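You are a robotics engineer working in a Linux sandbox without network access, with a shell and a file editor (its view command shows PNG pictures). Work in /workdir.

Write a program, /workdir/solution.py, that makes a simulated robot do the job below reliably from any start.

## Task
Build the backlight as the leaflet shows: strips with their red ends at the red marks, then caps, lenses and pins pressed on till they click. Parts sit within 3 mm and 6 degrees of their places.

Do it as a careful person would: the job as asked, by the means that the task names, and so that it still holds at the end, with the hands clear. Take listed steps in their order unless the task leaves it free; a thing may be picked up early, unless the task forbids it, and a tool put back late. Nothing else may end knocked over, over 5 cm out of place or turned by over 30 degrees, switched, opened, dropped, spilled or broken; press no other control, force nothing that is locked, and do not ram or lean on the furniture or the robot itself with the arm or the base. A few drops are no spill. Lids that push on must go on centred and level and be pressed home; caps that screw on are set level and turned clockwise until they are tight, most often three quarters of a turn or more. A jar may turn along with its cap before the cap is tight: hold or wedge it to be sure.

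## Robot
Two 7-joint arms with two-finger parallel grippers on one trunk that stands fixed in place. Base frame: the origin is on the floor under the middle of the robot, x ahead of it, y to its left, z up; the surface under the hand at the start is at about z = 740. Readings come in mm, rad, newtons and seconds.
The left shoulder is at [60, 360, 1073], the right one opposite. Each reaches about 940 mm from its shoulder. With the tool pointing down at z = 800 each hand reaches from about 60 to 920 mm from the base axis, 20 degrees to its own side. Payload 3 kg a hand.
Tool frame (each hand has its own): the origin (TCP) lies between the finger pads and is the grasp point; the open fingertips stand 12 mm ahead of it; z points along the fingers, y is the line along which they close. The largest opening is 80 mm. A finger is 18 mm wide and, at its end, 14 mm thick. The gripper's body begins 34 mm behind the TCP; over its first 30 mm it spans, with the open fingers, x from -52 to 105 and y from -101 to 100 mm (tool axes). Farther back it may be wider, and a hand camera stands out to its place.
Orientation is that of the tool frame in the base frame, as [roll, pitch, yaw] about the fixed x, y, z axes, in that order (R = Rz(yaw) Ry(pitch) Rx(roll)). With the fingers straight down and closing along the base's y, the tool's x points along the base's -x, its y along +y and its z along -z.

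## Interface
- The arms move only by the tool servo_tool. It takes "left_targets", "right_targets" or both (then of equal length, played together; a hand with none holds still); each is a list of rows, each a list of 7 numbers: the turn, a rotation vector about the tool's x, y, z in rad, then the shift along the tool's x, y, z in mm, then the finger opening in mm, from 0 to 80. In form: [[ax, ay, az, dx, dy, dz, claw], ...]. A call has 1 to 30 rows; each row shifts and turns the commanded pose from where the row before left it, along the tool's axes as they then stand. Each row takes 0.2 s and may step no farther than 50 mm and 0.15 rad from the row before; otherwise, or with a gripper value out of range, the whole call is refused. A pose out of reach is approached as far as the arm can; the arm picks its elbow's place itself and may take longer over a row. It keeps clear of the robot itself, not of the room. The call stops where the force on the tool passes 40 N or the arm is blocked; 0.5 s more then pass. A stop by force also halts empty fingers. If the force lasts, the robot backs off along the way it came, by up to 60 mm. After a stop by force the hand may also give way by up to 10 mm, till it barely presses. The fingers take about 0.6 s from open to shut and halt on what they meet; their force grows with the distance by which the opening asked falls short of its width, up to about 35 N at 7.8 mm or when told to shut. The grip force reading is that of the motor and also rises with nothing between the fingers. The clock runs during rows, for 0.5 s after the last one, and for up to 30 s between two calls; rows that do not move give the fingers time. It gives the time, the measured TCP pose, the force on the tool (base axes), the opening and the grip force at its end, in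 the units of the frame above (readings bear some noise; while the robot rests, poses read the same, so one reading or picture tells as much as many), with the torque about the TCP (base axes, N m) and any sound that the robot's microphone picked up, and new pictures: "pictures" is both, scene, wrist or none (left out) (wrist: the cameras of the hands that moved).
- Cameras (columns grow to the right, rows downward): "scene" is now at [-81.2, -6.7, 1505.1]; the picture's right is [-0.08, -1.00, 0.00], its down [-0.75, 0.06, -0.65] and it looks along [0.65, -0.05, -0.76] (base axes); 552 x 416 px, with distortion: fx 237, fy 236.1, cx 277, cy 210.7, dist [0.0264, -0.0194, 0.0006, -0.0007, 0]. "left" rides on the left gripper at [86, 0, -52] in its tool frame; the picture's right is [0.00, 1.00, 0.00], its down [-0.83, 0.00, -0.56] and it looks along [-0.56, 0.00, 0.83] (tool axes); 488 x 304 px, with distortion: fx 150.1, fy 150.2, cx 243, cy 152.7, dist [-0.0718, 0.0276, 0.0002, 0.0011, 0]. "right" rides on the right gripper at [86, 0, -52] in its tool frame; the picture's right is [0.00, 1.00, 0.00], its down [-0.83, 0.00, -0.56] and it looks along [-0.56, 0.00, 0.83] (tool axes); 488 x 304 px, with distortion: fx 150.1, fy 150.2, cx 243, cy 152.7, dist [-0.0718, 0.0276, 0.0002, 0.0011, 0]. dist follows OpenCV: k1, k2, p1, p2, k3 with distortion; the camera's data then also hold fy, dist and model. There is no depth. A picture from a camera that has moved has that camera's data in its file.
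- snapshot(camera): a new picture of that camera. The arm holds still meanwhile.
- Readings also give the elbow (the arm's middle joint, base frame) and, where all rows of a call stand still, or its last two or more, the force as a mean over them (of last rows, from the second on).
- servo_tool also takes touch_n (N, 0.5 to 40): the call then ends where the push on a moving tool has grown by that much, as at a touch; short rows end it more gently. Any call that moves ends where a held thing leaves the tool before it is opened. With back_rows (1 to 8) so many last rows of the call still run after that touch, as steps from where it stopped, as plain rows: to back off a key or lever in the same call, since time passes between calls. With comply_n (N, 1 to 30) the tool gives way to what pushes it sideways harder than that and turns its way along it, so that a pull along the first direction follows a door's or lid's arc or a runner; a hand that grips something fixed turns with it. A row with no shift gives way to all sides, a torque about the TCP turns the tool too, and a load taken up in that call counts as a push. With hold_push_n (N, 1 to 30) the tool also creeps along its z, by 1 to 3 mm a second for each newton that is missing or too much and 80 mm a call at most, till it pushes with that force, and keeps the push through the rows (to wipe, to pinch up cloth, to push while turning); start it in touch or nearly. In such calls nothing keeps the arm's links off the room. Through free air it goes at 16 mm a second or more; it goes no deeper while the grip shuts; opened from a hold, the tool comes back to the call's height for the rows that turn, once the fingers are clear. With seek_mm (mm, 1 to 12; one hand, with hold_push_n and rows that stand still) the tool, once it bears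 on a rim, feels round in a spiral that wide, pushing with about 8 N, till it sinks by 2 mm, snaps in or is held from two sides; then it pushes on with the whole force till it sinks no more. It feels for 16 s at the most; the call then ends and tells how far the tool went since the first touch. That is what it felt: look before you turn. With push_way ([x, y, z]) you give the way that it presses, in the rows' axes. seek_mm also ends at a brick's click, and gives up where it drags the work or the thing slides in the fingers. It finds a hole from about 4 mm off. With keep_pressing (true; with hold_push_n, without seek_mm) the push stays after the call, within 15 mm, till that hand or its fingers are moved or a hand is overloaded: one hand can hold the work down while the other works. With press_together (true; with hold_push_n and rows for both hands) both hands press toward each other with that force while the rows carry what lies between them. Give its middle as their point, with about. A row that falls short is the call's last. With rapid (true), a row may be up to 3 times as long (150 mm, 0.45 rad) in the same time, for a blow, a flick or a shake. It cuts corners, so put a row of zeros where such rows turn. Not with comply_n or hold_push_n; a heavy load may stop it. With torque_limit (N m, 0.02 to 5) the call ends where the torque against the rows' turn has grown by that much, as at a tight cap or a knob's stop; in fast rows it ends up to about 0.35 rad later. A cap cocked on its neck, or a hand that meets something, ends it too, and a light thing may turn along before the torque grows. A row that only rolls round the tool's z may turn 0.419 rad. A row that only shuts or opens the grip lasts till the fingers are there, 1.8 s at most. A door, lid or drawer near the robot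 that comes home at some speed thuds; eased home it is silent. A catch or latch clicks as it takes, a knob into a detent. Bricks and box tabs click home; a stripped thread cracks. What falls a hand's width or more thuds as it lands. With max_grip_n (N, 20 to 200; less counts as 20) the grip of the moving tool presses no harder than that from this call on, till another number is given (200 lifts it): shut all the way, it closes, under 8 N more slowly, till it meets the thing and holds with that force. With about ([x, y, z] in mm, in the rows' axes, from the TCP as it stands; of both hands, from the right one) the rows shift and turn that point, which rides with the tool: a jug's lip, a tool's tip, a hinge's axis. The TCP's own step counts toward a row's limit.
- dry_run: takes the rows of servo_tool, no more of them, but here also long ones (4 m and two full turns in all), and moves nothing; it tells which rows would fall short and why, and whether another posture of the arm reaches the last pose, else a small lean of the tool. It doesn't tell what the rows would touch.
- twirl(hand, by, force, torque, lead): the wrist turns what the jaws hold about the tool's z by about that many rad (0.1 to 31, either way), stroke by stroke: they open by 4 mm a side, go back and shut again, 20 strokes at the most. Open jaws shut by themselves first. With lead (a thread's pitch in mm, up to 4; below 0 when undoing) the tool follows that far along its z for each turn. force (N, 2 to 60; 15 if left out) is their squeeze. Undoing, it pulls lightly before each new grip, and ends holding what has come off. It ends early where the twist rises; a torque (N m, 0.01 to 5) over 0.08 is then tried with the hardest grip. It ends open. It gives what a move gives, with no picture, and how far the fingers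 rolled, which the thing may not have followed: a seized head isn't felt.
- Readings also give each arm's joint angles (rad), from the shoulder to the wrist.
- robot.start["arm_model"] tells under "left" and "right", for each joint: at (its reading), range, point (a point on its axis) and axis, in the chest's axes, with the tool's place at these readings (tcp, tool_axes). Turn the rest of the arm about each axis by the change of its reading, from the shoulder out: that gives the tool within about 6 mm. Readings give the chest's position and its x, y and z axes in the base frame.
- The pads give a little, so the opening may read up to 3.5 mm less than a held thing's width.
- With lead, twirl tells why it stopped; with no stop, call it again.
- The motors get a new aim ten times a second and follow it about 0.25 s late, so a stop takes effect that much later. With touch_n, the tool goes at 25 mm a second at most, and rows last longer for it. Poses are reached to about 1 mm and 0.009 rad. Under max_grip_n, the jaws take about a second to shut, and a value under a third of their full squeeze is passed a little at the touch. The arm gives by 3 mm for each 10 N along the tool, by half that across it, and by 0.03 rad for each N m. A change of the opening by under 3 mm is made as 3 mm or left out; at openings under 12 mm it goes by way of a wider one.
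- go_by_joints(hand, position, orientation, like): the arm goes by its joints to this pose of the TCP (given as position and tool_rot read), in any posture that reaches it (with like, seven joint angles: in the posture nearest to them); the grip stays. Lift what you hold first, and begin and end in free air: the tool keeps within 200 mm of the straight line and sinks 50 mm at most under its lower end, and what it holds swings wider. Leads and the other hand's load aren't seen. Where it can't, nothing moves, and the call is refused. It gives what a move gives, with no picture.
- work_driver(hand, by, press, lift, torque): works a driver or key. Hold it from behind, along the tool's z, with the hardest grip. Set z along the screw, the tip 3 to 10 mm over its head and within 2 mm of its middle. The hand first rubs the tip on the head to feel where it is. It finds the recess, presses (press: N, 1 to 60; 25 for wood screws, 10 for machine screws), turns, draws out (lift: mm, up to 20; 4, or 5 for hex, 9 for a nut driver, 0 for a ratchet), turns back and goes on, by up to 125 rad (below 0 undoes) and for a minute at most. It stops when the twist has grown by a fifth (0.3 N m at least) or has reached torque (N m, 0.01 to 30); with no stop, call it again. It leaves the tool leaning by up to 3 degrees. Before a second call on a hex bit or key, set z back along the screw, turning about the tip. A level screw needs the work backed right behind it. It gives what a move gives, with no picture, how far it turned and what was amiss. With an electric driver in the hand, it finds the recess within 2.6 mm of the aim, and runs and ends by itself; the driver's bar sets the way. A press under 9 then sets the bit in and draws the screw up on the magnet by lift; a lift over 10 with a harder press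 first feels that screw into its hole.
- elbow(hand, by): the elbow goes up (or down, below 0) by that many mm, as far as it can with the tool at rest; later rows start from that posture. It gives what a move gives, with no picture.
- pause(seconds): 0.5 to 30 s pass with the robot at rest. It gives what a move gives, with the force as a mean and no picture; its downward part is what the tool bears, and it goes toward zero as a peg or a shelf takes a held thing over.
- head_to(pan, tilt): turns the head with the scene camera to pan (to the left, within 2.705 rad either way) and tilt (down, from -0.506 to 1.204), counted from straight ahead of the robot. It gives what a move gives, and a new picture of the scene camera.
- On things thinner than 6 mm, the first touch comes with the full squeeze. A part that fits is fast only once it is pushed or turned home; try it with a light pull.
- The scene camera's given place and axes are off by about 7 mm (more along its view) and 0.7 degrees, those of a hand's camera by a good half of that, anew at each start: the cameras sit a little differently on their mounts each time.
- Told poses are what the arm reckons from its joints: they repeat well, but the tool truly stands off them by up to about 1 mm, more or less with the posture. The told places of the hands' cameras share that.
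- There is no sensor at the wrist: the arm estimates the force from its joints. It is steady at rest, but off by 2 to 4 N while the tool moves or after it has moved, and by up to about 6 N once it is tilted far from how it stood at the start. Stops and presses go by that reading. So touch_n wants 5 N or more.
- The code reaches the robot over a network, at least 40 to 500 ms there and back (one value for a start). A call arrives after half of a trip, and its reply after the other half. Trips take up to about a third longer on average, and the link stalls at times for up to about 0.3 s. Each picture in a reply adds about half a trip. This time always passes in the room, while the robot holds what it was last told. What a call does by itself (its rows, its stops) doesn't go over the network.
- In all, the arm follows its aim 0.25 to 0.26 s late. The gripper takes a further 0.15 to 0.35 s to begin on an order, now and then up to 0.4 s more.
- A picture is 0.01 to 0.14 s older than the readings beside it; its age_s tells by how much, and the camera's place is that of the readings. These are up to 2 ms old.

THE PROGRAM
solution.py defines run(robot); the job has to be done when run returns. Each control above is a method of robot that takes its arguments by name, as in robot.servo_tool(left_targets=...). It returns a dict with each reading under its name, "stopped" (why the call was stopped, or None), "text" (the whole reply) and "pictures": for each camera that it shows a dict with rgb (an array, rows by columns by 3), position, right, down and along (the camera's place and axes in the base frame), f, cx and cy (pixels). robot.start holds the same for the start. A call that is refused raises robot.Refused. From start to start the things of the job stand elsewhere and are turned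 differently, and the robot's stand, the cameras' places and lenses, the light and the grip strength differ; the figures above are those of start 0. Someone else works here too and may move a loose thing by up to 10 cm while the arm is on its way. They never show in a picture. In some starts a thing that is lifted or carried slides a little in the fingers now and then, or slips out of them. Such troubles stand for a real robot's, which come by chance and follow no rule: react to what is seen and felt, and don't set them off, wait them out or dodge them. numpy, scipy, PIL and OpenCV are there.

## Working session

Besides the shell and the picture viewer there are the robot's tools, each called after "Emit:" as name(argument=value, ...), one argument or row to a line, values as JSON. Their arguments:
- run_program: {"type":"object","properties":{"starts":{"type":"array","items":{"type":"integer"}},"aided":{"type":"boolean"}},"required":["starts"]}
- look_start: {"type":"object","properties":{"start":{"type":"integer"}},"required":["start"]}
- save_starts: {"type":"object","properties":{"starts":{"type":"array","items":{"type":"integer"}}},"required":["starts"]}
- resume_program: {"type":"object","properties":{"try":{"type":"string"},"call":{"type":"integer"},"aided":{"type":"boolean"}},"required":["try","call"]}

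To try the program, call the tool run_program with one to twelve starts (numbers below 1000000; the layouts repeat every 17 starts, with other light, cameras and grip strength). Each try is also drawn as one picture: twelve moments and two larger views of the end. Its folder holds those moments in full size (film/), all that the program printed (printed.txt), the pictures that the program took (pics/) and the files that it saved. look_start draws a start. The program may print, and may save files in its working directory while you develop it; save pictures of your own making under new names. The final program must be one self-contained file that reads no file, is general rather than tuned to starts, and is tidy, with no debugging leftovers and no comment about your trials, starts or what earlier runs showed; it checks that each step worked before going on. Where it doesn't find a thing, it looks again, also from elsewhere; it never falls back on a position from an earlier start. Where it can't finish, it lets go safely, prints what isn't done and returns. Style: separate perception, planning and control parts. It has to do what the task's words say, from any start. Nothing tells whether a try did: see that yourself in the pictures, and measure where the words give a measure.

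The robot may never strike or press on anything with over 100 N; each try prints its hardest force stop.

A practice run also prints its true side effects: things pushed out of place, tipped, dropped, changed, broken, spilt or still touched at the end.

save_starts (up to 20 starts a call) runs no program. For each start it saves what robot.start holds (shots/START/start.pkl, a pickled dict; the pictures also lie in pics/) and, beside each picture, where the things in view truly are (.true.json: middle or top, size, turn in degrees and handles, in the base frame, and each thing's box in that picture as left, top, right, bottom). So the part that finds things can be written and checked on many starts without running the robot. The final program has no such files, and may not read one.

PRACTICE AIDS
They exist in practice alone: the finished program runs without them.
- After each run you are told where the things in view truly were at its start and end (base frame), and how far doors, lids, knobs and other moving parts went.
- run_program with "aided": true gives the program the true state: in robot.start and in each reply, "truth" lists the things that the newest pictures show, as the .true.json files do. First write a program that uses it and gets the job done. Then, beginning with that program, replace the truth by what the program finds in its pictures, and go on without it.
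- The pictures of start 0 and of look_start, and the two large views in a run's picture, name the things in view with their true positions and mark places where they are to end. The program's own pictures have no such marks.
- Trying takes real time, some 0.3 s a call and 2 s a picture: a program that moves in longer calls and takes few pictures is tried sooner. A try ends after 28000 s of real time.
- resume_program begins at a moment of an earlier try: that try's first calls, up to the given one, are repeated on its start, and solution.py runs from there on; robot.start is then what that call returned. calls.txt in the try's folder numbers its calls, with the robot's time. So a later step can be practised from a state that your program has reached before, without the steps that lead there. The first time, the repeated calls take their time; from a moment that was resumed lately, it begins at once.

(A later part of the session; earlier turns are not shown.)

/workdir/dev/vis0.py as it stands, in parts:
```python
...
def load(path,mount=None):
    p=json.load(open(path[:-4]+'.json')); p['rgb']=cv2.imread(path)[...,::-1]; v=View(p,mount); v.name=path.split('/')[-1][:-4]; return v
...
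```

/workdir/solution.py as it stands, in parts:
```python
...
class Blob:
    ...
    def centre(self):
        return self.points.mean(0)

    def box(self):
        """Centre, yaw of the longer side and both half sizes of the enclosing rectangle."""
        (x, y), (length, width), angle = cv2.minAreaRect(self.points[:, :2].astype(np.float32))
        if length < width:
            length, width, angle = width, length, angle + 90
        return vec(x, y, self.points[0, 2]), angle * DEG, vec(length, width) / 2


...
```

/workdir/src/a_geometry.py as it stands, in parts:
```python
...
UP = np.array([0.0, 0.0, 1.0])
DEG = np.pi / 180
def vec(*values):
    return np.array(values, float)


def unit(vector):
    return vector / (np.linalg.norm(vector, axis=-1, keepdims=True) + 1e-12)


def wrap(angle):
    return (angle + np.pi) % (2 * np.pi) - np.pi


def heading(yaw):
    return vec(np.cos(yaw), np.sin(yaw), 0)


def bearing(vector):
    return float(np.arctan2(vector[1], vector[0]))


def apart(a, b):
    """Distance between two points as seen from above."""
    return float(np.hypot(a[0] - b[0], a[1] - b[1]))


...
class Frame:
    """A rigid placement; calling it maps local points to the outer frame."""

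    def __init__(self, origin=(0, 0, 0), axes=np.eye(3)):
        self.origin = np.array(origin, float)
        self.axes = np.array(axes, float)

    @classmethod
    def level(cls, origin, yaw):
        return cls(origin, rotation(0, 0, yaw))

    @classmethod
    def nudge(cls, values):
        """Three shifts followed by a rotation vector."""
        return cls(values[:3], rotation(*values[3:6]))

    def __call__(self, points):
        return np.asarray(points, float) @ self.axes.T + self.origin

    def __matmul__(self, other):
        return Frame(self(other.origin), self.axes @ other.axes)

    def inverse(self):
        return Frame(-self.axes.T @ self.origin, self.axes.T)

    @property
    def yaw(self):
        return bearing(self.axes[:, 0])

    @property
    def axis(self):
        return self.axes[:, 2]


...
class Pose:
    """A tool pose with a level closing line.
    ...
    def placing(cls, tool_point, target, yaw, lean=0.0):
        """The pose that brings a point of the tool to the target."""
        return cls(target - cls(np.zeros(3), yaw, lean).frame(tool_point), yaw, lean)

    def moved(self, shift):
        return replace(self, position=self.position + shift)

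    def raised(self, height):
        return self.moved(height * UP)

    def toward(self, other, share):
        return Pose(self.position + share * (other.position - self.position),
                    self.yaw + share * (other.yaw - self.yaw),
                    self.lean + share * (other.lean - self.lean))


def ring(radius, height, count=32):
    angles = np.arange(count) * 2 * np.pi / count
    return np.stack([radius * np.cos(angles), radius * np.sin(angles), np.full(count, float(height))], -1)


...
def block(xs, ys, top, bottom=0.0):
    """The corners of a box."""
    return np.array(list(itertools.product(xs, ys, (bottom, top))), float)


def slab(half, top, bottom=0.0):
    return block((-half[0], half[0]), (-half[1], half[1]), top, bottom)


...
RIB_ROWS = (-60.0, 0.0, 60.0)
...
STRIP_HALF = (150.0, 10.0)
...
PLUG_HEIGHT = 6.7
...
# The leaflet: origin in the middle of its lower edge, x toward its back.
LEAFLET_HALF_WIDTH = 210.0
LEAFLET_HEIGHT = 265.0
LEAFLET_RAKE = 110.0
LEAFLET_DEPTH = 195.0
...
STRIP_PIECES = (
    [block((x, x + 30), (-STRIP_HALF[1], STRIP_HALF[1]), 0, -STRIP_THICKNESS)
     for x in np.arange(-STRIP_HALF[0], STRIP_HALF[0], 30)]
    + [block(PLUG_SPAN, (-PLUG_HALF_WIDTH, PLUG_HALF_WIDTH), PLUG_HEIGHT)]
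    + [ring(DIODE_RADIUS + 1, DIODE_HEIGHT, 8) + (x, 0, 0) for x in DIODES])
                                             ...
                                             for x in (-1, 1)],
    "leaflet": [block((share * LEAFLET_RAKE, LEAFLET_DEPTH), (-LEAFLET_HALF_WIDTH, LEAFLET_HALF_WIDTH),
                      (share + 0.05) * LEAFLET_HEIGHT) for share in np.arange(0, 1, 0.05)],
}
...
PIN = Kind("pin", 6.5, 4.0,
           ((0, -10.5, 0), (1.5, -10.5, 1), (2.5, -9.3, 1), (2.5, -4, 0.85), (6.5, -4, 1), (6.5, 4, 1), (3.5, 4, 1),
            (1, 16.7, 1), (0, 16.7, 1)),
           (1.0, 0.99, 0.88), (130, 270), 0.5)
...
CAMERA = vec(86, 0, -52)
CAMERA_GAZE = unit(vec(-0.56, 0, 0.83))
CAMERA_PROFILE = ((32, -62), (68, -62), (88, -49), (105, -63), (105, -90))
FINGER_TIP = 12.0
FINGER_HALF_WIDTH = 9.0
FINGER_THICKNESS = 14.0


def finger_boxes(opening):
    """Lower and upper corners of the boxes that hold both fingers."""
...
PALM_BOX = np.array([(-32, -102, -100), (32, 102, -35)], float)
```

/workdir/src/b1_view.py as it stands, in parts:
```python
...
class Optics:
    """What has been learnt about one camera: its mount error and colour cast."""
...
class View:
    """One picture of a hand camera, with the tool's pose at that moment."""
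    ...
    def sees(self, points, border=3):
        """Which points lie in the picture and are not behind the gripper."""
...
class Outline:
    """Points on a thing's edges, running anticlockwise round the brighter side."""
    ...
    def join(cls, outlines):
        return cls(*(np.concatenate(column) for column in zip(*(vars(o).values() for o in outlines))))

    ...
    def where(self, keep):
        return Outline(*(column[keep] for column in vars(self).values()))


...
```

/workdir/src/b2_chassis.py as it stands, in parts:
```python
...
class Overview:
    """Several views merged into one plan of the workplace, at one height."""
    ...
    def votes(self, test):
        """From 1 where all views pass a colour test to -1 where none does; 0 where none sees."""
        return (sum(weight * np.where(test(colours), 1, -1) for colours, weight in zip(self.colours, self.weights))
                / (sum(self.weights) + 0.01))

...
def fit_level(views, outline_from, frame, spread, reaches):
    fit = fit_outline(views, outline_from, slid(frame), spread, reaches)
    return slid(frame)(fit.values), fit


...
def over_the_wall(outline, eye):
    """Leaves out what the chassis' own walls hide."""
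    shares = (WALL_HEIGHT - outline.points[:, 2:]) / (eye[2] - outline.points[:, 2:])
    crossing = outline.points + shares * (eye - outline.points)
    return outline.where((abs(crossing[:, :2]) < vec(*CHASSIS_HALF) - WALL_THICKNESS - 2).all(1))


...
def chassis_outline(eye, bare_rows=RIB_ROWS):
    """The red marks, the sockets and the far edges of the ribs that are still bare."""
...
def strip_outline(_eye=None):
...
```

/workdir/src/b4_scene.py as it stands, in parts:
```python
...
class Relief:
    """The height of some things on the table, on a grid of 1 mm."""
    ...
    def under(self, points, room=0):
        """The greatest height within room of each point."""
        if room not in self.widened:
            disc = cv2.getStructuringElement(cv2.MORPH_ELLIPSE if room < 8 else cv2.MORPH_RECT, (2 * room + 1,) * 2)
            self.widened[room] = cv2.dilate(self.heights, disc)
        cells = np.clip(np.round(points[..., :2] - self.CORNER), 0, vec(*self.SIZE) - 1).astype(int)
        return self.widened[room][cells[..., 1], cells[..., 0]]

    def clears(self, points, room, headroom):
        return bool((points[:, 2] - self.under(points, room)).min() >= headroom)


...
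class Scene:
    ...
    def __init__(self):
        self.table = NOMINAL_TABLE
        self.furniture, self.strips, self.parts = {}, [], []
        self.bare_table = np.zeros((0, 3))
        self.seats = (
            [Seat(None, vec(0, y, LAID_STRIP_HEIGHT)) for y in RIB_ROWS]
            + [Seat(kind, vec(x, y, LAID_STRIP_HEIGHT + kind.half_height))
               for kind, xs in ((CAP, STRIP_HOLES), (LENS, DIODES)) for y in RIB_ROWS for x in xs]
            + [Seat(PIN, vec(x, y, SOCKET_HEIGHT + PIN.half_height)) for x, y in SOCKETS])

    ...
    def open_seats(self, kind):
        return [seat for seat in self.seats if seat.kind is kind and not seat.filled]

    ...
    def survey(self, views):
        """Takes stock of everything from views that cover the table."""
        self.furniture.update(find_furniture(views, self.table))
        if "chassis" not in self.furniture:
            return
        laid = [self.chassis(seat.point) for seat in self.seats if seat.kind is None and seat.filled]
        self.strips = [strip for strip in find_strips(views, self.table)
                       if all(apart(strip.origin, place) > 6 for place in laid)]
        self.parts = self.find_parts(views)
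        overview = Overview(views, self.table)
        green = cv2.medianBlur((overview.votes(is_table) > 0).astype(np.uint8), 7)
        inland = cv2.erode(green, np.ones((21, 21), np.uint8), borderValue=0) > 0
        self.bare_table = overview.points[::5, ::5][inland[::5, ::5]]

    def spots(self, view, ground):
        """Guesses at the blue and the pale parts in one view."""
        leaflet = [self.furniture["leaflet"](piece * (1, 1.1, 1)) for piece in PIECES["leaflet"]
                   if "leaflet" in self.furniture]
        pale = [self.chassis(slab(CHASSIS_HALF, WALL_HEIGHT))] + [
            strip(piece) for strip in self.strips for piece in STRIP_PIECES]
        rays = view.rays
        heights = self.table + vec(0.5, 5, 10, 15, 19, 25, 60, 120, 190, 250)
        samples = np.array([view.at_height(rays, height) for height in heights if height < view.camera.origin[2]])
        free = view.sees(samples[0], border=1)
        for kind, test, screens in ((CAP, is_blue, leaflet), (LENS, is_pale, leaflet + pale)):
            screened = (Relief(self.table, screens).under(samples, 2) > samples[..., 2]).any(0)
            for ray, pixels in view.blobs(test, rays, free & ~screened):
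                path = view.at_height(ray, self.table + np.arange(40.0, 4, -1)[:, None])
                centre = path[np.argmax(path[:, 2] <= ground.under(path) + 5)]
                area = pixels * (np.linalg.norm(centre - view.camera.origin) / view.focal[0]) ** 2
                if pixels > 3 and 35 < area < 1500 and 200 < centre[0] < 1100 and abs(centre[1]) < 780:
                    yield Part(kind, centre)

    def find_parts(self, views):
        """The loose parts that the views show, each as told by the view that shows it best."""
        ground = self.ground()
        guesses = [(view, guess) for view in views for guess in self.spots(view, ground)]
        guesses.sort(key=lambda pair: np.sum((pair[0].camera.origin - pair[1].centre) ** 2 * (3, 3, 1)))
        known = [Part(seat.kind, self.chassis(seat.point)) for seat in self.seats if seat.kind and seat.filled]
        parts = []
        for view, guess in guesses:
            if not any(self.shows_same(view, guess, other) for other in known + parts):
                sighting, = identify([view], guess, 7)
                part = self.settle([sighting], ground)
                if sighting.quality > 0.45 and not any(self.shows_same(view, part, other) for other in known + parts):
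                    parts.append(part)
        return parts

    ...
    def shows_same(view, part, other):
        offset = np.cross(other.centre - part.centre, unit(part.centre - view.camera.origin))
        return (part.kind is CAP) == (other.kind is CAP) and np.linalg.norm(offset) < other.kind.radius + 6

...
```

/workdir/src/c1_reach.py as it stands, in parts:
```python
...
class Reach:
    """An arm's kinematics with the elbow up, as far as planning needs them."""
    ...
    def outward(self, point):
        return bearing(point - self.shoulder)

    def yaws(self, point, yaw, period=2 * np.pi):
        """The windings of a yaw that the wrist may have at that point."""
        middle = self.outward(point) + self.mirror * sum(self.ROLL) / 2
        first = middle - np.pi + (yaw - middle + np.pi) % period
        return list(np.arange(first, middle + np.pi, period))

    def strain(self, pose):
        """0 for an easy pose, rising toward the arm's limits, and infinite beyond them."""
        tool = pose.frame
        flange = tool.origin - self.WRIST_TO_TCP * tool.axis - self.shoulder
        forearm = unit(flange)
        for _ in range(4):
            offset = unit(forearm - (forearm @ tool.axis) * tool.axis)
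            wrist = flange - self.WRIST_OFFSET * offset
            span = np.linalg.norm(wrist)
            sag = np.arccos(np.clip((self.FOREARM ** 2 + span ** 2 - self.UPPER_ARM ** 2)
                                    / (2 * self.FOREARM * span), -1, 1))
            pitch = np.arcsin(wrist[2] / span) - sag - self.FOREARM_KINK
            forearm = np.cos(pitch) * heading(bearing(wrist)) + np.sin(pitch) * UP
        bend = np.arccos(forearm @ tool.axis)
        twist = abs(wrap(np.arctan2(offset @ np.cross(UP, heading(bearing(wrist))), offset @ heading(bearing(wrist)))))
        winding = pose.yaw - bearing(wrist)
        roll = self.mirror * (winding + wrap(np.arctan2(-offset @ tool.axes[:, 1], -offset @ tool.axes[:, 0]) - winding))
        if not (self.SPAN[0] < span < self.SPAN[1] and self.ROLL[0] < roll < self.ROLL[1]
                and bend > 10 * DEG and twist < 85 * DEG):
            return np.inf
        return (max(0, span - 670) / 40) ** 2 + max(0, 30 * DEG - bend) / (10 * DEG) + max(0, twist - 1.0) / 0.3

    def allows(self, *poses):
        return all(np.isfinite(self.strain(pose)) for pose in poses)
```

```bash
cd /workdir; grep -h LEAN runs/009_start3/printed.txt; sed -n '/\[30\]/,$p' runs/009_start3/printed.txt | cut -c1-200 | head -50; sed -n '/\[19\]/,$p' runs/008_start3/printed.txt | cut -c1-190 | grep -v '^   T' | head -50; python3 - <<'E'
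import pickle
s=pickle.load(open('/workdir/shots/0/start.pkl','rb')); print([k for k in s]); print(s['arm_model']['left']['range'])
E
```

```text
LEAN 0 -0.2 tcp above 12.200000000000045 box model 12.0 [-0.08, 0.23, 0.1]
LEAN -20 -19.8 tcp above 14.600000000000023 box model 14.354492739361831 [-0.13, 0.25, -0.01]
LEAN -45 -45.0 tcp above 14.899999999999977 box model 14.849242404917504 [-0.13, 0.14, 0.28]
LEAN -52 -51.9 tcp above 14.399999999999977 box model 14.480034486368481 [-0.14, 0.27, 0.24]
LEAN -60 -60.0 tcp above 22.5 box model 13.794228634059891 [-0.2, 0.06, 0.18]
LEAN 20 19.7 tcp above 14.5 box model 14.354492739361831 [0.13, 0.22, 0.18]
LEAN 35 35.3 tcp above 15.100000000000023 box model 14.9920124586273 [-0.09, 0.47, 0.03]
LEAN 42 40.1 tcp above 36.200000000000045 box model 14.939913362958464 [0.0, 0.2, 0.04]
  [30] 156.1  L2 [464.0, 219.0, 756.2] F[2.0, 1.6, -0.7] op11.3/47.3  
inhand [ 1.59 -0.47 15.3 ] [-0.71  0.   -0.71]
  [31] 157.5  L4 [464.3, 219.2, 786.3] F[1.9, 1.2, -0.7] op11.3/47.0 {'pictures': 'wrist'} 
   T support pin [458.0, 338.0, 746.0] 155.0 90 [740.0, 753.0]
  [32] 163.1  L17 [601.4, 345.7, 784.7] F[2.5, 1.1, 0.7] op10.9/46.9 {'pictures': 'wrist'} 
   fit [612.24 344.38 752.  ] 0.0 0.62 10
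err [ 0.77  0.73 -0.38]
  [33] 165.3  L8 [601.4, 344.7, 769.8] F[3.1, 0.9, 2.4] op10.5/47.3 {'touch_n': 6} stopped in row 8 (left hand): TOUCH
tip [ 0.75 -0.27 -1.29]
  [34] 166.5  L3 [601.4, 344.8, 769.8] F[3.5, 1.3, 1.8] op10.9/46.9 {'pictures': 'wrist'} 
  [35] 167.7  L1 [601.4, 344.8, 769.8] F[3.6, 1.2, 1.7] op21.8/0.1  
  [36] 169.1  L4 [581.0, 344.9, 792.4] F[1.7, 0.2, 1.9] op21.8/0.0 {'pictures': 'wrist'} 
  [37] 170.2  L2 [580.7, 344.6, 842.3] F[2.7, 0.4, 1.2] op21.8/0.1  
  [38] 173.2  L12 [500.0, 338.0, 778.1] F[1.6, 1.0, 3.5] op25.0/0.1 {'pictures': 'wrist'} 
   pin [460.88 336.68 746.5 ] 154.7 0.88
  [39] 176.2  L12 [454.0, 340.1, 780.8] F[3.4, 1.6, 1.5] op25.0/0.1 {'pictures': 'wrist'} 
   pin [460.87 336.74 746.72] 155.0 0.74
  [40] 177.7  L4 [453.7, 340.2, 756.4] F[0.5, 0.0, 3.8] op25.0/0.0  
  [41] 179.1  L2 [453.7, 340.3, 756.4] F[1.2, 0.2, 3.2] op10.9/46.8  
inhand [-3.91 -0.17 15.06] [ 0.81 -0.   -0.59]
  [42] 180.5  L4 [453.7, 340.4, 786.5] F[1.6, -1.1, -0.2] op10.9/47.1 {'pictures': 'wrist'} 
  [43] 189.2  L27 [599.3, 393.7, 785.1] F[1.9, 1.9, 2.3] op10.9/46.9 {'pictures': 'wrist'} 
   fit [609.3 392.2 752. ] 0.0 0.69 9
err [-0.63  0.32  0.25]
  [44] 191.6  L8 [600.3, 393.0, 766.6] F[2.9, -1.1, 5.4] op10.9/47.3 {'touch_n': 6} stopped in row 8 (left hand): TOUCH
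tip [ 0.37 -0.37 -4.25]
  [45] 192.8  L3 [600.2, 392.9, 766.6] F[2.4, -0.5, 5.0] op10.9/46.7 {'pictures': 'wrist'} 
  [46] 193.8  L1 [600.1, 392.9, 766.6] F[2.2, -0.7, 3.9] op21.8/0.0  
  [47] 195.2  L4 [577.0, 389.4, 785.3] F[2.1, -0.2, -0.5] op21.8/0.0 {'pictures': 'wrist'} 
  [48] 196.3  L2 [576.3, 389.6, 834.8] F[1.5, -0.5, 2.4] op21.8/0.0  
wall 215 calls 48
  [19] 49.1  R15 [606.9, 89.3, 782.5] F[0.9, 0.1, 0.3] op18.7/46.7 {'pictures': 'wrist'}  
   fit [607.06  89.08 775.63] -86.95 0.89 64
   fit [607.37  89.03 739.72] -87.6 0.76 51
strip in chassis [-0.06 -0.3  35.9 ] 0.6531020351173936
  [20] 51.3  R6 [607.2, 89.3, 759.7] F[-0.3, 0.5, 2.7] op18.7/47.0 {'touch_n': 6} stopped in row 6 (right hand): the force on the tool changed by as much as was asked; the commanded pose now
  [21] 52.5  R3 [607.2, 89.3, 759.7] F[-0.5, 0.7, 2.5] op18.7/47.6 {'pictures': 'wrist'}  
  [22] 54.1  R3 [607.1, 88.9, 759.7] F[-0.2, 1.2, 2.2] op29.6/0.1   
  [23] 55.7  R5 [607.1, 89.1, 809.3] F[1.5, -0.2, -0.4] op29.6/0.1 {'pictures': 'wrist'}  
   fit [607.29  88.33 752.8 ] -87.51 0.98 97
  [24] 56.8  R2 [607.8, 89.4, 858.8] F[0.7, 0.2, -0.1] op29.6/0.1   
  [25] 60.4  R15 [652.7, -320.6, 789.4] F[0.8, 0.6, 0.6] op29.6/0.1 {'pictures': 'wrist'}  
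   fit [ 612.64 -320.2   752.  ] -0.01 1.0 23
  [26] 62.4  R7 [613.4, -320.2, 789.9] F[1.5, 0.1, -0.2] op29.6/0.1 {'pictures': 'wrist'}  
   fit [ 612.67 -320.31  751.7 ] -0.01 1.0 51
  [27] 63.7  R3 [613.3, -320.4, 767.7] F[1.1, 0.7, 1.5] op29.6/0.1   
  [28] 65.5  R4 [613.3, -320.4, 767.7] F[1.2, 0.7, 1.4] op10.5/47.3   
  [29] 66.7  R3 [613.3, -320.4, 767.7] F[1.2, 0.7, 1.4] op10.5/47.1 {'pictures': 'wrist'}  
   fit [ 612.72 -320.25  751.7 ] -0.02 0.77 10
inhand [ 0.57  0.18 16.01]
  [30] 69.8  R12 [614.5, -46.3, 787.2] F[0.8, 0.4, 0.9] op10.5/46.6 {'pictures': 'wrist'}  
  [31] 71.6  R5 [614.6, -45.8, 769.7] F[1.6, -0.9, 1.3] op10.5/46.6 {'touch_n': 6} stopped in row 5 (right hand): the force on the tool changed by as much as was asked; the commanded pose no
cap foot [0.5  0.17 2.47]
  [32] 72.8  R3 [614.6, -45.8, 769.7] F[1.7, -0.9, 1.5] op10.5/46.9 {'pictures': 'wrist'}  
  [33] 74.5  R5 [614.6, -45.8, 769.6] F[1.7, -0.2, 8.7] op10.5/46.9 {'hold_push_n': 10}  
cap foot [0.57 0.24 2.37]
  [34] 76.0  R5 [614.7, -45.7, 769.3] F[-2.9, -2.8, 19.2] op10.5/46.8 {'hold_push_n': 20}  
cap foot [0.67 0.34 2.07]
  [35] 77.6  R5 [614.8, -46.0, 768.1] F[-7.1, -5.3, 30.2] op10.5/46.5 {'hold_push_n': 30}  heard: snap
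cap foot [0.77 0.04 0.87]
  [36] 78.8  R3 [614.9, -46.0, 768.1] F[-6.9, -5.1, 30.0] op10.5/47.0 {'pictures': 'wrist'}  
  [37] 81.1  R3 [614.5, -46.3, 768.1] F[1.1, -1.3, 1.5] op21.4/0.1   
  [38] 82.5  R4 [614.4, -46.6, 794.2] F[2.5, 1.3, -0.3] op21.4/0.0 {'pictures': 'wrist'}  
  [39] 85.6  R12 [448.2, -479.9, 937.6] F[1.9, 2.1, -1.0] op21.4/0.0   
  [40] 87.8  L8 [561.3, 376.4, 775.8] F[-0.7, 1.5, 1.0] op33.9/0.0 {'pictures': 'wrist'}  
   fit [521.57 376.27 740.  ] 0.0 1.0 34
  [41] 89.8  L7 [521.0, 377.1, 775.8] F[1.8, -1.0, 0.3] op33.9/0.1 {'pictures': 'wrist'}  
   fit [521.62 376.17 740.51] 0.0 0.91 62
  [42] 91.1  L3 [521.1, 377.3, 753.9] F[0.4, 0.6, -0.3] op33.9/0.0   
  [43] 92.9  L4 [521.1, 377.2, 753.9] F[0.4, 0.7, -0.2] op16.4/47.0   
  [44] 94.1  L3 [521.1, 377.2, 753.9] F[0.4, 0.7, -0.1] op16.4/47.0 {'pictures': 'wrist'}  
   fit [521.66 377.15 740.51] -0.0 1.0 24
inhand [-0.54 -1.05 13.9 ]
  [45] 97.0  L11 [602.2, 169.4, 786.2] F[1.3, -0.1, 0.9] op16.4/47.2 {'pictures': 'wrist'}  
  [46] 98.8  L5 [602.0, 169.3, 769.4] F[1.7, -0.4, 3.0] op16.4/47.7 {'touch_n': 6} stopped in row 5 (left hand): the force on the tool changed by as much as was asked; the commanded pose now
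lens foot [-0.77 -0.48  3.51]
  [47] 100.0  L3 [602.1, 169.2, 769.4] F[1.7, -0.5, 3.1] op16.4/46.8 {'pictures': 'wrist'}  
  [48] 101.6  L5 [602.9, 168.7, 768.0] F[0.1, 1.2, 10.4] op16.4/47.0 {'hold_push_n': 10}  
lens foot [ 0.18 -1.08  2.11]
  [49] 103.2  L5 [603.0, 168.6, 767.9] F[-3.0, 0.9, 18.9] op16.4/47.2 {'hold_push_n': 20}  
lens foot [ 0.31 -1.2   2.01]
['stopped', 'text', 'clock', 'left_position', 'left_tool_rot', 'left_contact_force', 'left_moment', 'left_opening', 'left_grasp_force', 'left_joint angles', 'left_elbow', 'right_position', 'right_tool_rot', 'right_contact_force', 'right_moment', 'right_opening', 'right_grasp_force', 'right_joint angles', 'right_elbow', 'chest position', 'chest axes', 'head pan, tilt', 'pictures', 'arm_model']
[[-2.86234, 2.86234], [-1.72788, 1.72788], [-2.86234, 2.86234], [0.10472, 3.03687], [-2.86234, 2.86234], [-0.57596, 3.12414], [-3.64774, 2.07694]]
```

```bash
cd /workdir; python3 - <<'E'
p='src/a_geometry.py'; s=open(p).read()
s=s.replace('''    @property
    def pieces(self):
        corners''','''    @property
    def drum(self):
        """The heights between which the part is widest."""
        return [height for radius, height, _ in self.profile if radius > self.radius - 0.2]

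    @property
    def pieces(self):
        corners''')
s=s.replace('''    def moved(self, shift):
        return replace''','''    @classmethod
    def near(cls, frame, yaw):
        """The pose nearest to a tool frame, wound about as far as yaw."""
        yaw += wrap(bearing(frame.axes[:, 1]) - np.pi / 2 - yaw)
        return cls(frame.origin, yaw, np.arctan2(frame.axis @ heading(yaw), -frame.axis[2]))

    def moved(self, shift):
        return replace''')
s=s.replace('''    def toward(self, other, share):
        return Pose(self.position + share * (other.position - self.position),
                    self.yaw + share * (other.yaw - self.yaw),
                    self.lean + share * (other.lean - self.lean))
''','''    def steps_to(self, goal, longest, widest):
        """Even steps along the straight way to the goal."""
        shift, turn, tip = goal.position - self.position, goal.yaw - self.yaw, goal.lean - self.lean
        count = int(np.ceil(max(np.linalg.norm(shift) / longest, np.hypot(turn, tip) / widest, 1)))
        return [Pose(self.position + share * shift, self.yaw + share * turn, self.lean + share * tip)
                for share in np.arange(1, count + 1) / count]
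''')
s=s.replace("LEAFLET_HALF_WIDTH = 210.0","LEAFLET_HALF_WIDTH = 210.0")
s=s.replace('''    "leaflet": [block((share * LEAFLET_RAKE, LEAFLET_DEPTH), (-LEAFLET_HALF_WIDTH, LEAFLET_HALF_WIDTH),
''','''    "leaflet": [block((share * LEAFLET_RAKE - 4, LEAFLET_DEPTH), (-LEAFLET_HALF_WIDTH - 4, LEAFLET_HALF_WIDTH + 4),
''')
open(p,'w').write(s)

p='src/b4_scene.py'; s=open(p).read()
s=s.replace('''        self.parts = self.find_parts(views)
        overview = Overview(views, self.table)
        green = cv2.medianBlur((overview.votes(is_table) > 0).astype(np.uint8), 7)
        inland = cv2.erode(green, np.ones((21, 21), np.uint8), borderValue=0) > 0
        self.bare_table = overview.points[::5, ::5][inland[::5, ::5]]
''','''        overview = Overview(views, self.table)
        green = cv2.medianBlur((overview.votes(is_table) > 0).astype(np.uint8), 7)
        inland = cv2.erode(green, np.ones((21, 21), np.uint8), borderValue=0) > 0
        self.bare_table = overview.points[::10, ::10][inland[::10, ::10]]
        self.table_edge = cv2.convexHull(overview.points[inland][:, :2].astype(np.float32))
        self.parts = self.find_parts(views)

    def on_table(self, point):
        return cv2.pointPolygonTest(self.table_edge, point[:2].tolist(), True) > -30
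''')
s=s.replace("self.bare_table = np.zeros((0, 3))","self.bare_table = self.table_edge = None")
s=s.replace("if pixels > 3 and 35 < area < 1500 and 200 < centre[0] < 1100 and abs(centre[1]) < 780:","if pixels > 3 and 35 < area < 1500 and self.on_table(centre):")
s=s.replace("strip(piece) for strip in self.strips for piece in STRIP_PIECES]","strip(slab(vec(*STRIP_HALF) + 3, PLUG_HEIGHT)) for strip in self.strips]")
s=s.replace('''    def find_parts(self, views):
        """The loose parts that the views show, each as told by the view that shows it best."""
        ground = self.ground()
        guesses = [(view, guess) for view in views for guess in self.spots(view, ground)]
''','''    def review(self, view, centre, radius):
        """Brings the loose parts round a point up to date."""
        def covered(part):
            return apart(part.centre, centre) < radius and view.sees(part.centre + ring(12, 0, 6)).all()

        found = self.find_parts([view], covered)
        self.parts = found + [part for part in self.parts if not covered(part)
                              and not any(self.shows_same(view, new, part) for new in found)]

    def find_parts(self, views, wanted=lambda guess: True):
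        """The loose parts that the views show, each as told by the view that shows it best."""
        ground = self.ground()
        guesses = [(view, guess) for view in views for guess in self.spots(view, ground) if wanted(guess)]
''')
s+='''
    def chassis_features(self, eye, hidden_row=None):
        """The outline of all that is fixed in the chassis by now."""
        laid = [seat.point for seat in self.seats if seat.kind is None and seat.filled]
        covers = [seat.point for seat in self.seats if seat.kind and seat.filled]
        bare_rows = [y for y in RIB_ROWS if y != hidden_row and all(point[1] != y for point in laid)]
        strip = strip_outline()
        outline = Outline.join([chassis_outline(eye, bare_rows)]
                               + [over_the_wall(replace(strip, points=strip.points + point), eye) for point in laid])
        for point in covers:
            outline = outline.where(np.linalg.norm((outline.points - point)[:, :2], axis=1) > 7)
        return outline

    def track_chassis(self, view, hidden_row=None):
        """Follows the chassis as it creeps; returns its frame as this view shows it, or None if it is gone."""
        frame, fit = fit_level([view], lambda eye: self.chassis_features(eye, hidden_row), self.chassis,
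                               (2, 2, 0.7, 0.01), (6, 4, 2, 2))
        if fit.support < 0.5 or fit.count < 15:
            return None
        self.furniture["chassis"] = Frame.level((*frame.origin[:2], self.table), frame.yaw)
        return frame
'''
open(p,'w').write(s)

p='src/c1_reach.py'; s=open(p).read()
a=s.index('    def yaws(self'); b=s.index('    def strain(')
s=s[:a]+'''    def wound(self, point, yaw):
        """The winding of a yaw that the wrist can have at that point."""
        middle = self.outward(point) + self.mirror * sum(self.ROLL) / 2
        return middle + wrap(yaw - middle)

    def inward(self, pose, radius):
        """The pose pulled in toward the shoulder, to that radius at most."""
        return pose.moved(-max(0.0, apart(pose.position, self.shoulder) - radius) * heading(self.outward(pose.position)))

'''+s[b:]
s=s.replace('''    def strain(self, pose):
        """0 for an easy pose, rising toward the arm's limits, and infinite beyond them."""''','''    def strain(self, pose, slack=0.0):
        """0 for an easy pose, rising toward the arm's limits, and infinite beyond them.

        The limits keep a margin, which a slack of 1 uses up.
        """''')
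s=s.replace('''        if not (self.SPAN[0] < span < self.SPAN[1] and self.ROLL[0] < roll < self.ROLL[1]
                and bend > 10 * DEG and twist < 85 * DEG):''','''        if not (self.SPAN[0] - 10 * slack < span < self.SPAN[1] + 7 * slack
                and self.ROLL[0] - 0.15 * slack < roll < self.ROLL[1] + 0.15 * slack
                and bend > (12 - 4 * slack) * DEG and twist < (82 + 6 * slack) * DEG):''')
s=s[:s.index('\n    def allows')]
open(p,'w').write(s)
E
cat > src/c2_relief.py <<'E'


def skin(low, high, spacing):
    """Points on the surface of a box."""
    axes = [np.linspace(a, b, int(np.ceil((b - a) / spacing)) + 1) for a, b in zip(low, high)]
    points = np.stack(np.meshgrid(*axes), -1).reshape(-1, 3)
    return points[((points == low) | (points == high)).any(1)]


@functools.lru_cache
def finger_points(opening):
    return np.vstack([skin(low, high, 2.0 if high[2] > 0 else 4.0) for low, high in finger_boxes(opening)])


BODY_POINTS = np.vstack(
    [skin(*PALM_BOX, 7.0), skin((-52, -22, -70), (-32, 22, -44.5), 6.0)]
    + [np.linspace((x, -23, z), (x, 23, z), 8) for a, b in zip(CAMERA_PROFILE, CAMERA_PROFILE[1:])
       for x, z in np.linspace(a, b, 6)]
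    + [ring(62, z, 24) for z in range(-100, -300, -20)])


def crowding(relief, pose, opening, width=None):
    """0 where the gripper has plenty of room, more where it has less, infinite where it would touch.

    With width, the fingers must also be free to shut that far.
    """
    tool = pose.frame
    if relief.clears(tool(BODY_POINTS), 7, 2.0) and (
            width is None or relief.clears(tool(finger_points(width + 2)), 0, 0.4)):
        fingers = tool(finger_points(opening))
        for penalty, room in ((0.0, 5), (1.0, 3), (2.5, 2), (5.0, 1)):
            if relief.clears(fingers, room, 0.4):
                return penalty
    return np.inf


def cheapest(candidates, further_cost):
    """The best of some (cost, item) pairs, where further_cost(item) is slow and never negative."""
    best = (np.inf, None)
    for cost, item in sorted(candidates, key=lambda pair: pair[0]):
        if cost >= best[0]:
            break
        best = min(best, (cost + further_cost(item), item), key=lambda pair: pair[0])
    return best
E
cat > src/c3_planner.py <<'E'


@dataclass
class Transfer:
    """One pick and one put.

    grip is the thing's origin in the tool's frame.  The put is at a seat, or
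    else at a place on the table or in a hole of the holder.
    """
    side: str
    pick: Pose
    opening: float
    grip: np.ndarray
    put_lean: float
    put_tilt: float = 0.0
    put: Pose = None
    seat: Seat = None
    place: np.ndarray = None


class Planner:
    """Chooses poses and routes that the arms can reach and that touch nothing."""

    YAWS = np.arange(0, 360, 15) * DEG
    LEAN_RANGE = (-50 * DEG, 35 * DEG)
    LEAN_OVER_HOLDER = 41 * DEG
    TRAVEL_HEIGHT = 46.0
    DETOUR_COST = 5.0

    def __init__(self, scene, arms, without=None):
        self.scene, self.arms = scene, arms
        self.relief = Relief(scene.table, scene.pieces(without))

    def _turn_cost(self, side, yaw):
        return 0.2 * abs(yaw - self.arms[side].pose.yaw)

    def _pose(self, side, grip, target, yaw, lean):
        return Pose.placing(grip, target, self.arms[side].reach.wound(target, yaw), lean)

    def _effort(self, side, pose, opening, width=None):
        strain = self.arms[side].reach.strain(pose)
        trespass = max(0.0, -self.arms[side].reach.mirror * pose.position[1] - 250) / 25
        return strain + trespass + crowding(self.relief, pose, opening, width) if np.isfinite(strain) else strain

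    def route(self, side, goal, load=np.zeros((0, 3))):
        """A safe way from where an arm stands to the goal, with load's points in its hand, or None."""
        arm = self.arms[side]
        points = np.vstack([BODY_POINTS, finger_points(round(arm.opening))[::3], load])

        def lifted(pose):
            return pose.raised(max(0.0, self.scene.table + self.TRAVEL_HEIGHT - pose.frame(points)[:, 2].min()))

        def safe(way):
            steps = [step for a, b in zip(way, way[1:]) for step in a.steps_to(b, 15, 0.1)]
            return all(arm.reach.strain(step, 1) < np.inf and self.relief.clears(step.frame(points), 6, 1.5)
                       for step in steps)

        ends = [lifted(arm.pose), lifted(goal)]
        for radius, leaning, rise in itertools.product((900, 640, 540, 450), (1, 0), (0, 70)):
            first, last = (arm.reach.inward(end, radius).raised(rise) for end in ends)
            vias = [first, replace(first, lean=leaning * first.lean), replace(last, lean=leaning * last.lean), last]
            way = [ends[0], *vias, ends[1]]
            if safe(way):
                return way + [goal]
        return None

    def look(self, side, target, distance, slant=0.0, yaws=YAWS):
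        """The cost and the pose of a clear view of a point, from about that distance and angle off the vertical."""
        def further_cost(choice):
            yaw, slant_taken, aside, length = choice
            ray = heading(yaw) * np.sin(slant_taken) - UP * np.cos(slant_taken)
            if not self.relief.clears(target - np.arange(22, length, 3)[:, None] * ray, 3, 0):
                return np.inf
            pose = self._pose(side, CAMERA, target - length * ray, yaw, slant_taken + aside - CAMERA_TILT)
            return self._effort(side, pose.raised(-12), 40)

        candidates = [(self._turn_cost(side, self.arms[side].reach.wound(target, yaw)) + abs(off) / 8
                       + abs(aside - 12) / 20 + further * 4, (yaw, slant + off * DEG, aside * DEG, distance * (1 + further)))
                      for yaw in yaws for off in (0, -12, 12, 24, 36) for aside in (0, 12, 24)
                      for further in (0, 0.2, 0.5)]
        cost, choice = cheapest(candidates, further_cost)
        if choice is None:
            return cost, None
        yaw, slant, aside, length = choice
        eye = target - length * (heading(yaw) * np.sin(slant) - UP * np.cos(slant))
        return cost, self._pose(side, CAMERA, eye, yaw, slant + aside - CAMERA_TILT)

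    def bench(self, near, room=45):
        """Free places on the table, each with a cost for its distance."""
        places = self.scene.bare_table * (1, 1, 0) + self.scene.table * UP
        places = places[self.relief.under(places, room) < self.scene.table + 1]
        return [(apart(place, near) / 120, place) for place in places]

    def probe(self, side):
        """A pose in which the shut fingertips would just touch a free place on the table."""
        reach = self.arms[side].reach
        poses = [(cost, Pose(place + FINGER_TIP * UP, reach.outward(place)))
                 for cost, place in self.bench(self.scene.chassis.origin, 60)]
        return cheapest(poses, lambda pose: self._effort(side, pose.raised(1), 0))[1]

    def strip_transfer(self, strip):
        """The best way to lay a strip on one of the bare ribs, or None."""
        def poses(side, seat, offset, flip, lean):
            hold = Pose(vec(offset, 0, STRIP_GRIP_HEIGHT), flip, lean).frame
            ends = [frame @ hold for frame in (strip, self.scene.chassis @ Frame(seat.point))]
            return [Pose.near(end, self.arms[side].reach.wound(end.origin, frame.yaw + flip))
                    for end, frame in zip(ends, (strip, self.scene.chassis))]

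        def further_cost(choice):
            pick, put = poses(*choice)
            return (self._effort(choice[0], pick, 34, 20) + 1.5 * self._effort(choice[0], put, 27, 20)
                    + 0.2 * abs(put.yaw - pick.yaw))

        seats = self.scene.open_seats(None)
        farthest = max(seats, key=lambda seat: apart(self.scene.chassis(seat.point), strip.origin))
        candidates = [(abs(offset) / 30 + abs(lean) / 8 + 0.5 * (seat is not farthest), (side, seat, offset, flip, lean * DEG))
                      for side in self.arms for seat in seats for offset in (0, -18, 18, -64, 64)
                      for flip in (0, np.pi) for lean in (0, -10, 10, -20, 20)]
        _, choice = cheapest(candidates, further_cost)
        if choice is None:
            return None
        pick, put = poses(*choice)
        return Transfer(choice[0], pick, 34, pick.frame.inverse()(strip.origin), put.lean, put=put, seat=choice[1])

    def part_transfer(self, part, holes=()):
        """The best way to bring a part to a seat, or else one step nearer to that, or None."""
        cost, transfer = self._transfer(part, holes, True)
        if cost > self.DETOUR_COST:
            detour_cost, detour = self._transfer(part, holes, False)
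            if detour_cost + self.DETOUR_COST < cost:
                return detour
        return transfer

    def _handlings(self, part, advance):
        """The cost, yaw, pick lean, put lean and final tilt of each way of handling a part.

        To advance is to seat an upright part, to stand up a lying one and to lay down an inverted one.
        """
        if part.upright or part.inverted:
            starts = [(yaw, sign * np.pi * part.inverted) for yaw in self.YAWS for sign in (1, -1)[:1 + part.inverted]]
        else:
            starts = [(part.yaw, part.tilt), (part.yaw + np.pi, -part.tilt)]
        low, high = self.LEAN_RANGE
        for yaw, tilt in starts:
            if part.upright or not advance:
                yield from ((abs(lean) / 8, yaw, lean * DEG, lean * DEG, tilt) for lean in (0, -10, 10, -20, 20, -30, 30))
                continue
            turn = tilt / 2 if part.inverted else tilt
            for lean in np.linspace(low, high, 18):
                put_lean = np.clip(lean + turn, low, self.LEAN_OVER_HOLDER if part.kind is PIN else high)
                short = abs(lean + turn - put_lean) / DEG
                if short < (6 if part.kind is PIN else 11):
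                    yield short / 4 + abs(lean + put_lean) / (30 * DEG), yaw, lean, put_lean, tilt - (put_lean - lean)

    @staticmethod
    def _grips(part, lean, put_lean, put_tilt, seating):
        """The cost of each point of the pads at which the part's centre may be held."""
        def tip_height(grip, at_lean):
            return Pose(np.zeros(3), 0, at_lean).frame(FINGER_CORNERS - grip)[:, 2].min()

        axis = Pose(np.zeros(3), 0, put_lean).frame.axes.T @ vec(np.sin(put_tilt), 0, np.cos(put_tilt))
        line = np.arange(*part.kind.drum, 0.2)[:, None] * axis
        put_clearance = replace(part, tilt=abs(put_tilt)).clearance
        for x, z in itertools.product((0, -1.5, 1.5, -3, 3, -5, 5), np.arange(6, 15, 0.5)):
            grip = vec(x, 0, z)
            contact = 0.2 * (abs(grip + line - (0, 0, 3)) < FINGER_HALF_WIDTH - 0.3).all(1).sum()
            room = part.clearance + tip_height(grip, lean)
            drop = max(0.0, 0.5 - put_clearance - tip_height(grip, put_lean))
            if contact > 2.4 and room > (1.3 if seating else 0.45) and drop < 5:
                yield (0.6 * max(0, 6 - contact) + 0.1 * abs(x) + 0.1 * abs(room - 3) + 0.6 * max(0, 1.5 - room)
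                       + 0.4 * drop), grip

    def _transfer(self, part, holes, advance):
        seating = advance and part.upright
        width = 2 * part.kind.radius
        grips = functools.lru_cache(lambda *angles: sorted(self._grips(part, *angles, seating), key=lambda g: g[0])[:12])
        seat_for = functools.lru_cache(lambda side, lean, *grip: self.seat(side, part.kind, vec(*grip), lean))
        candidates = []
        for side, (cost, yaw, lean, put_lean, put_tilt) in itertools.product(self.arms, self._handlings(part, advance)):
            rough = self._pose(side, vec(0, 0, 10), part.centre, yaw, lean)
            if np.isfinite(self.arms[side].reach.strain(rough, 1)):
                candidates += [(cost + grip_cost + gap_cost + self._turn_cost(side, rough.yaw),
                                (side, yaw, lean, width + 2 * gap, grip, put_lean, put_tilt))
                               for grip_cost, grip in grips(lean, put_lean, put_tilt)
                               for gap_cost, gap in ((0, 6), (1, 4), (3, 2.5))]

        def build(side, yaw, lean, opening, grip, put_lean, put_tilt):
            return Transfer(side, self._pose(side, grip, part.centre, yaw, lean), opening, grip, put_lean, put_tilt)

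        def further_cost(choice):
            transfer = build(*choice)
            effort = self._effort(transfer.side, transfer.pick, transfer.opening, width)
            if seating and np.isfinite(effort):
                effort += seat_for(transfer.side, transfer.put_lean, *transfer.grip)[0]
            return effort

        cost, choice = cheapest(candidates, further_cost)
        if choice is None:
            return cost, None
        transfer = build(*choice)
        if seating:
            transfer.seat, transfer.put = seat_for(transfer.side, transfer.put_lean, *transfer.grip)[1]
            return cost, transfer
        cost += self.choose_place(transfer, part, holes)
        return cost, transfer if transfer.put else None

    def seat(self, side, kind, grip, lean):
        """The cost of the best open seat for a part held like that, and that seat with the tool's pose."""
        chassis = self.scene.chassis
        candidates = []
        for seat, yaw in itertools.product(self.scene.open_seats(kind), self.YAWS):
            pose = self._pose(side, grip, chassis(seat.point), yaw, lean)
            poor_view = (abs(chassis.inverse()(pose.frame(CAMERA))[:2]) - (90, 50)).clip(0).sum() / 60
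            candidates.append((poor_view + self._turn_cost(side, pose.yaw), (seat, pose)))
        return cheapest(candidates, lambda pair: 1.5 * self._effort(side, pair[1], 2 * kind.radius + 8))

    def choose_place(self, transfer, part, holes):
        """Gives a transfer the place from which the part is best taken on; returns its cost."""
        put = replace(part, tilt=abs(transfer.put_tilt))
        width = 2 * part.kind.radius
        tips = Pose(np.zeros(3), 0, transfer.put_lean).frame(FINGER_CORNERS - transfer.grip)[:, 2].min()
        height = max(put.clearance, 0.5 - tips)
        places = [(0.0, hole) for hole in holes] if part.kind is PIN and put.upright else self.bench(part.centre)
        seat_costs = {side: self.seat(side, part.kind, vec(0, 0, 8), 0.0)[0] if put.upright else 0.0 for side in self.arms}

        def next_effort(side, place, yaw, lean):
            return self._effort(side, self._pose(side, vec(0, 0, 12), place + 7.5 * UP, yaw, lean), width + 12)

        @functools.lru_cache(None)
        def next_cost(index, yaw):
            low, high = self.LEAN_RANGE
            if put.upright or put.inverted:
                ways = [(turn, 0.0 if put.upright else low) for turn in self.YAWS[::4]]
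            else:
                ways = [(yaw, low), (yaw + np.pi, high)]
            return min(seat_costs[side] + (side != transfer.side) + next_effort(side, places[index][1], *way)
                       for side in self.arms for way in ways)

        def pose_at(index, yaw):
            return self._pose(transfer.side, transfer.grip, places[index][1] + height * UP, yaw, transfer.put_lean)

        def further_cost(choice):
            index, yaw = choice
            effort = self._effort(transfer.side, pose_at(index, yaw), width + 12)
            top_toward = 0.0 if put.upright or put.inverted else yaw + np.pi * (transfer.put_tilt < 0)
            return effort + next_cost(index, top_toward) if np.isfinite(effort) else effort

        cost, choice = cheapest([(cost + 0.1 * abs(wrap(yaw - transfer.pick.yaw)), (index, yaw))
                                 for index, (cost, _) in enumerate(places) for yaw in self.YAWS], further_cost)
        if choice:
            transfer.place, transfer.put = places[choice[0]][1], pose_at(*choice)
        return cost
E
python3 - <<'E'
p='/workdir/src/a_geometry.py'; s=open(p).read()
s=s.replace("CAMERA_GAZE = unit(vec(-0.56, 0, 0.83))","CAMERA_TILT = 34 * DEG")
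s=s.replace("FINGER_THICKNESS = 14.0\n","FINGER_THICKNESS = 14.0\nFINGER_CORNERS = np.array([(x, 0, FINGER_TIP) for x in (-FINGER_HALF_WIDTH, FINGER_HALF_WIDTH)])\nSTRIP_GRIP_HEIGHT = 7.5\n")
open(p,'w').write(s)
E
cat > src/d_arm.py <<'E'


# =============================================================================
# Control
# =============================================================================

class Setback(Exception):
    """A step did not work; the job takes stock and tries again."""


class Arm:
    """One arm: turns routes of poses into rows and keeps its latest readings."""

    LONGEST_ROW = 47.0
    WIDEST_TURN = 0.14
    SETTLING_ROWS = 3

    def __init__(self, robot, side):
        self.robot, self.side = robot, side
        self.optics, self.reach = Optics(), Reach(robot.start, side)
        self.reading = robot.start
        self.claw = min(self.opening, 80.0)
        self._start_afresh()

    @property
    def tool(self):
        turn = Rotation.from_euler("xyz", self.reading[f"{self.side}_tool_rot"])
        return Frame(self.reading[f"{self.side}_position"], turn.as_matrix())

    @property
    def opening(self):
        return float(self.reading[f"{self.side}_opening"])

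    @property
    def push(self):
        """How hard the tool presses down."""
        return float(self.reading[f"{self.side}_contact_force"][2])

    @property
    def clicked(self):
        return any(sound in self.reading["text"].partition("heard")[2] for sound in ("snap", "click"))

    def _start_afresh(self):
        """After a stop, the next rows start from where the tool stands."""
        self.aim = self.tool
        roll = self.reach.mirror * self.reading[f"{self.side}_joint angles"][6]
        self.pose = Pose.near(self.aim, self.reach.outward(self.aim.origin) + roll)

    def move(self, *route, claw=None, pace=LONGEST_ROW, rest=0, pictures=None, **options):
        """Follows the route and then rests for some rows; returns why it stopped, or None."""
        self.claw = self.claw if claw is None else float(np.clip(claw, 0, 80))
        steps, here = [], self.pose
        for goal in route:
            if not np.allclose([*goal.position, goal.yaw, goal.lean], [*here.position, here.yaw, here.lean], atol=1e-4):
                steps += here.steps_to(goal, pace, self.WIDEST_TURN)
                here = goal
        steps += [None] * max(rest, not steps)
        for first in range(0, len(steps), 30):
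            rows = []
            for pose in steps[first:first + 30]:
                row = Frame() if pose is None else self.aim.inverse() @ pose.frame
                rows.append([*Rotation.from_matrix(row.axes).as_rotvec().tolist(), *row.origin.tolist(), self.claw])
                if pose is not None:
                    self.aim, self.pose = pose.frame, pose
            if pictures and first + 30 >= len(steps):
                options["pictures"] = pictures
            self.reading = self.robot.servo_tool(**{f"{self.side}_targets": rows}, **options)
            stopped = self.reading["stopped"] or ("out of reach" if "out of reach" in self.reading["text"] else None)
            if stopped or "hold_push_n" in options:
                self._start_afresh()
                return stopped
        return None

    def travel(self, route, **options):
        """Follows a route through free air and makes sure that the tool has arrived."""
        for _ in range(3):
            stopped = self.move(*route, rest=self.SETTLING_ROWS, **options)
            if stopped:
                raise Setback(f"the {self.side} arm stopped on its way: {stopped}")
            miss = self.aim.inverse() @ self.tool
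            if np.linalg.norm(miss.origin) < 2.5 and Rotation.from_matrix(miss.axes).magnitude() < 0.025:
                return
            self.move(rest=self.SETTLING_ROWS)
            self._start_afresh()
            route = route[-1:]
        raise Setback(f"the {self.side} arm did not arrive")

    def look(self, route, **options):
        """Follows a route and returns the hand camera's view from its end."""
        self.travel(route, pictures="wrist", **options)
        pictures = self.reading["pictures"]
        if self.side not in pictures:
            pictures = self.robot.snapshot(camera=self.side)["pictures"]
        return View(pictures[self.side], self.optics, self.tool, self.opening)

    def lower(self, goal, beyond=0.0, tolerance=2.5):
        """Goes down to the goal, or that far beyond it, unless it touches first.

        The way is corrected by what the tool now stands off its aim, and ends
        in a straight descent.  Returns how far above the goal the tool ends.
        """
        stands = Pose.near(self.tool, self.pose.yaw)
        aim = Pose(goal.position + self.pose.position - stands.position,
                   goal.yaw + self.pose.yaw - stands.yaw, goal.lean + self.pose.lean - stands.lean)
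        above = aim.raised(0.7 * max(0.0, self.pose.position[2] - aim.position[2]))
        stopped = self.move(above, aim.raised(-beyond), pace=4, rest=1, touch_n=6)
        if stopped and self.tool.origin[2] > goal.position[2] + tolerance and self.push < 4.5:
            self.move(self.pose.raised(self.tool.origin[2] * 0 + aim.position[2] - beyond - self.pose.position[2]),
                      pace=3, rest=1, touch_n=7)
        return self.tool.origin[2] - goal.position[2]

    def grip(self, width):
        self.move(claw=0, rest=2)
        return self.holds(width)

    def holds(self, width):
        return width - 4.0 < self.opening < width + 1.0

    def release(self, opening):
        self.move(claw=opening, rest=1)

    def press(self, travel):
        """From a touch, presses ever harder until something clicks; returns whether it did."""
        touch = self.pose
        clicked = False
        for force in (20, 29, 36):
            depth = max(0.0, force - self.push) * self.GIVE
            stopped = self.move(self.pose.raised(-depth), pace=2.5, rest=1)
            clicked = self.clicked
            if clicked or stopped:
                break
        self.move(touch.raised(min(0.0, self.tool.origin[2] - touch.position[2]) + 0.3), pace=5, rest=1)
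        return clicked or self.clicked

    GIVE = 0.29
E
```

```text
(no output)
```

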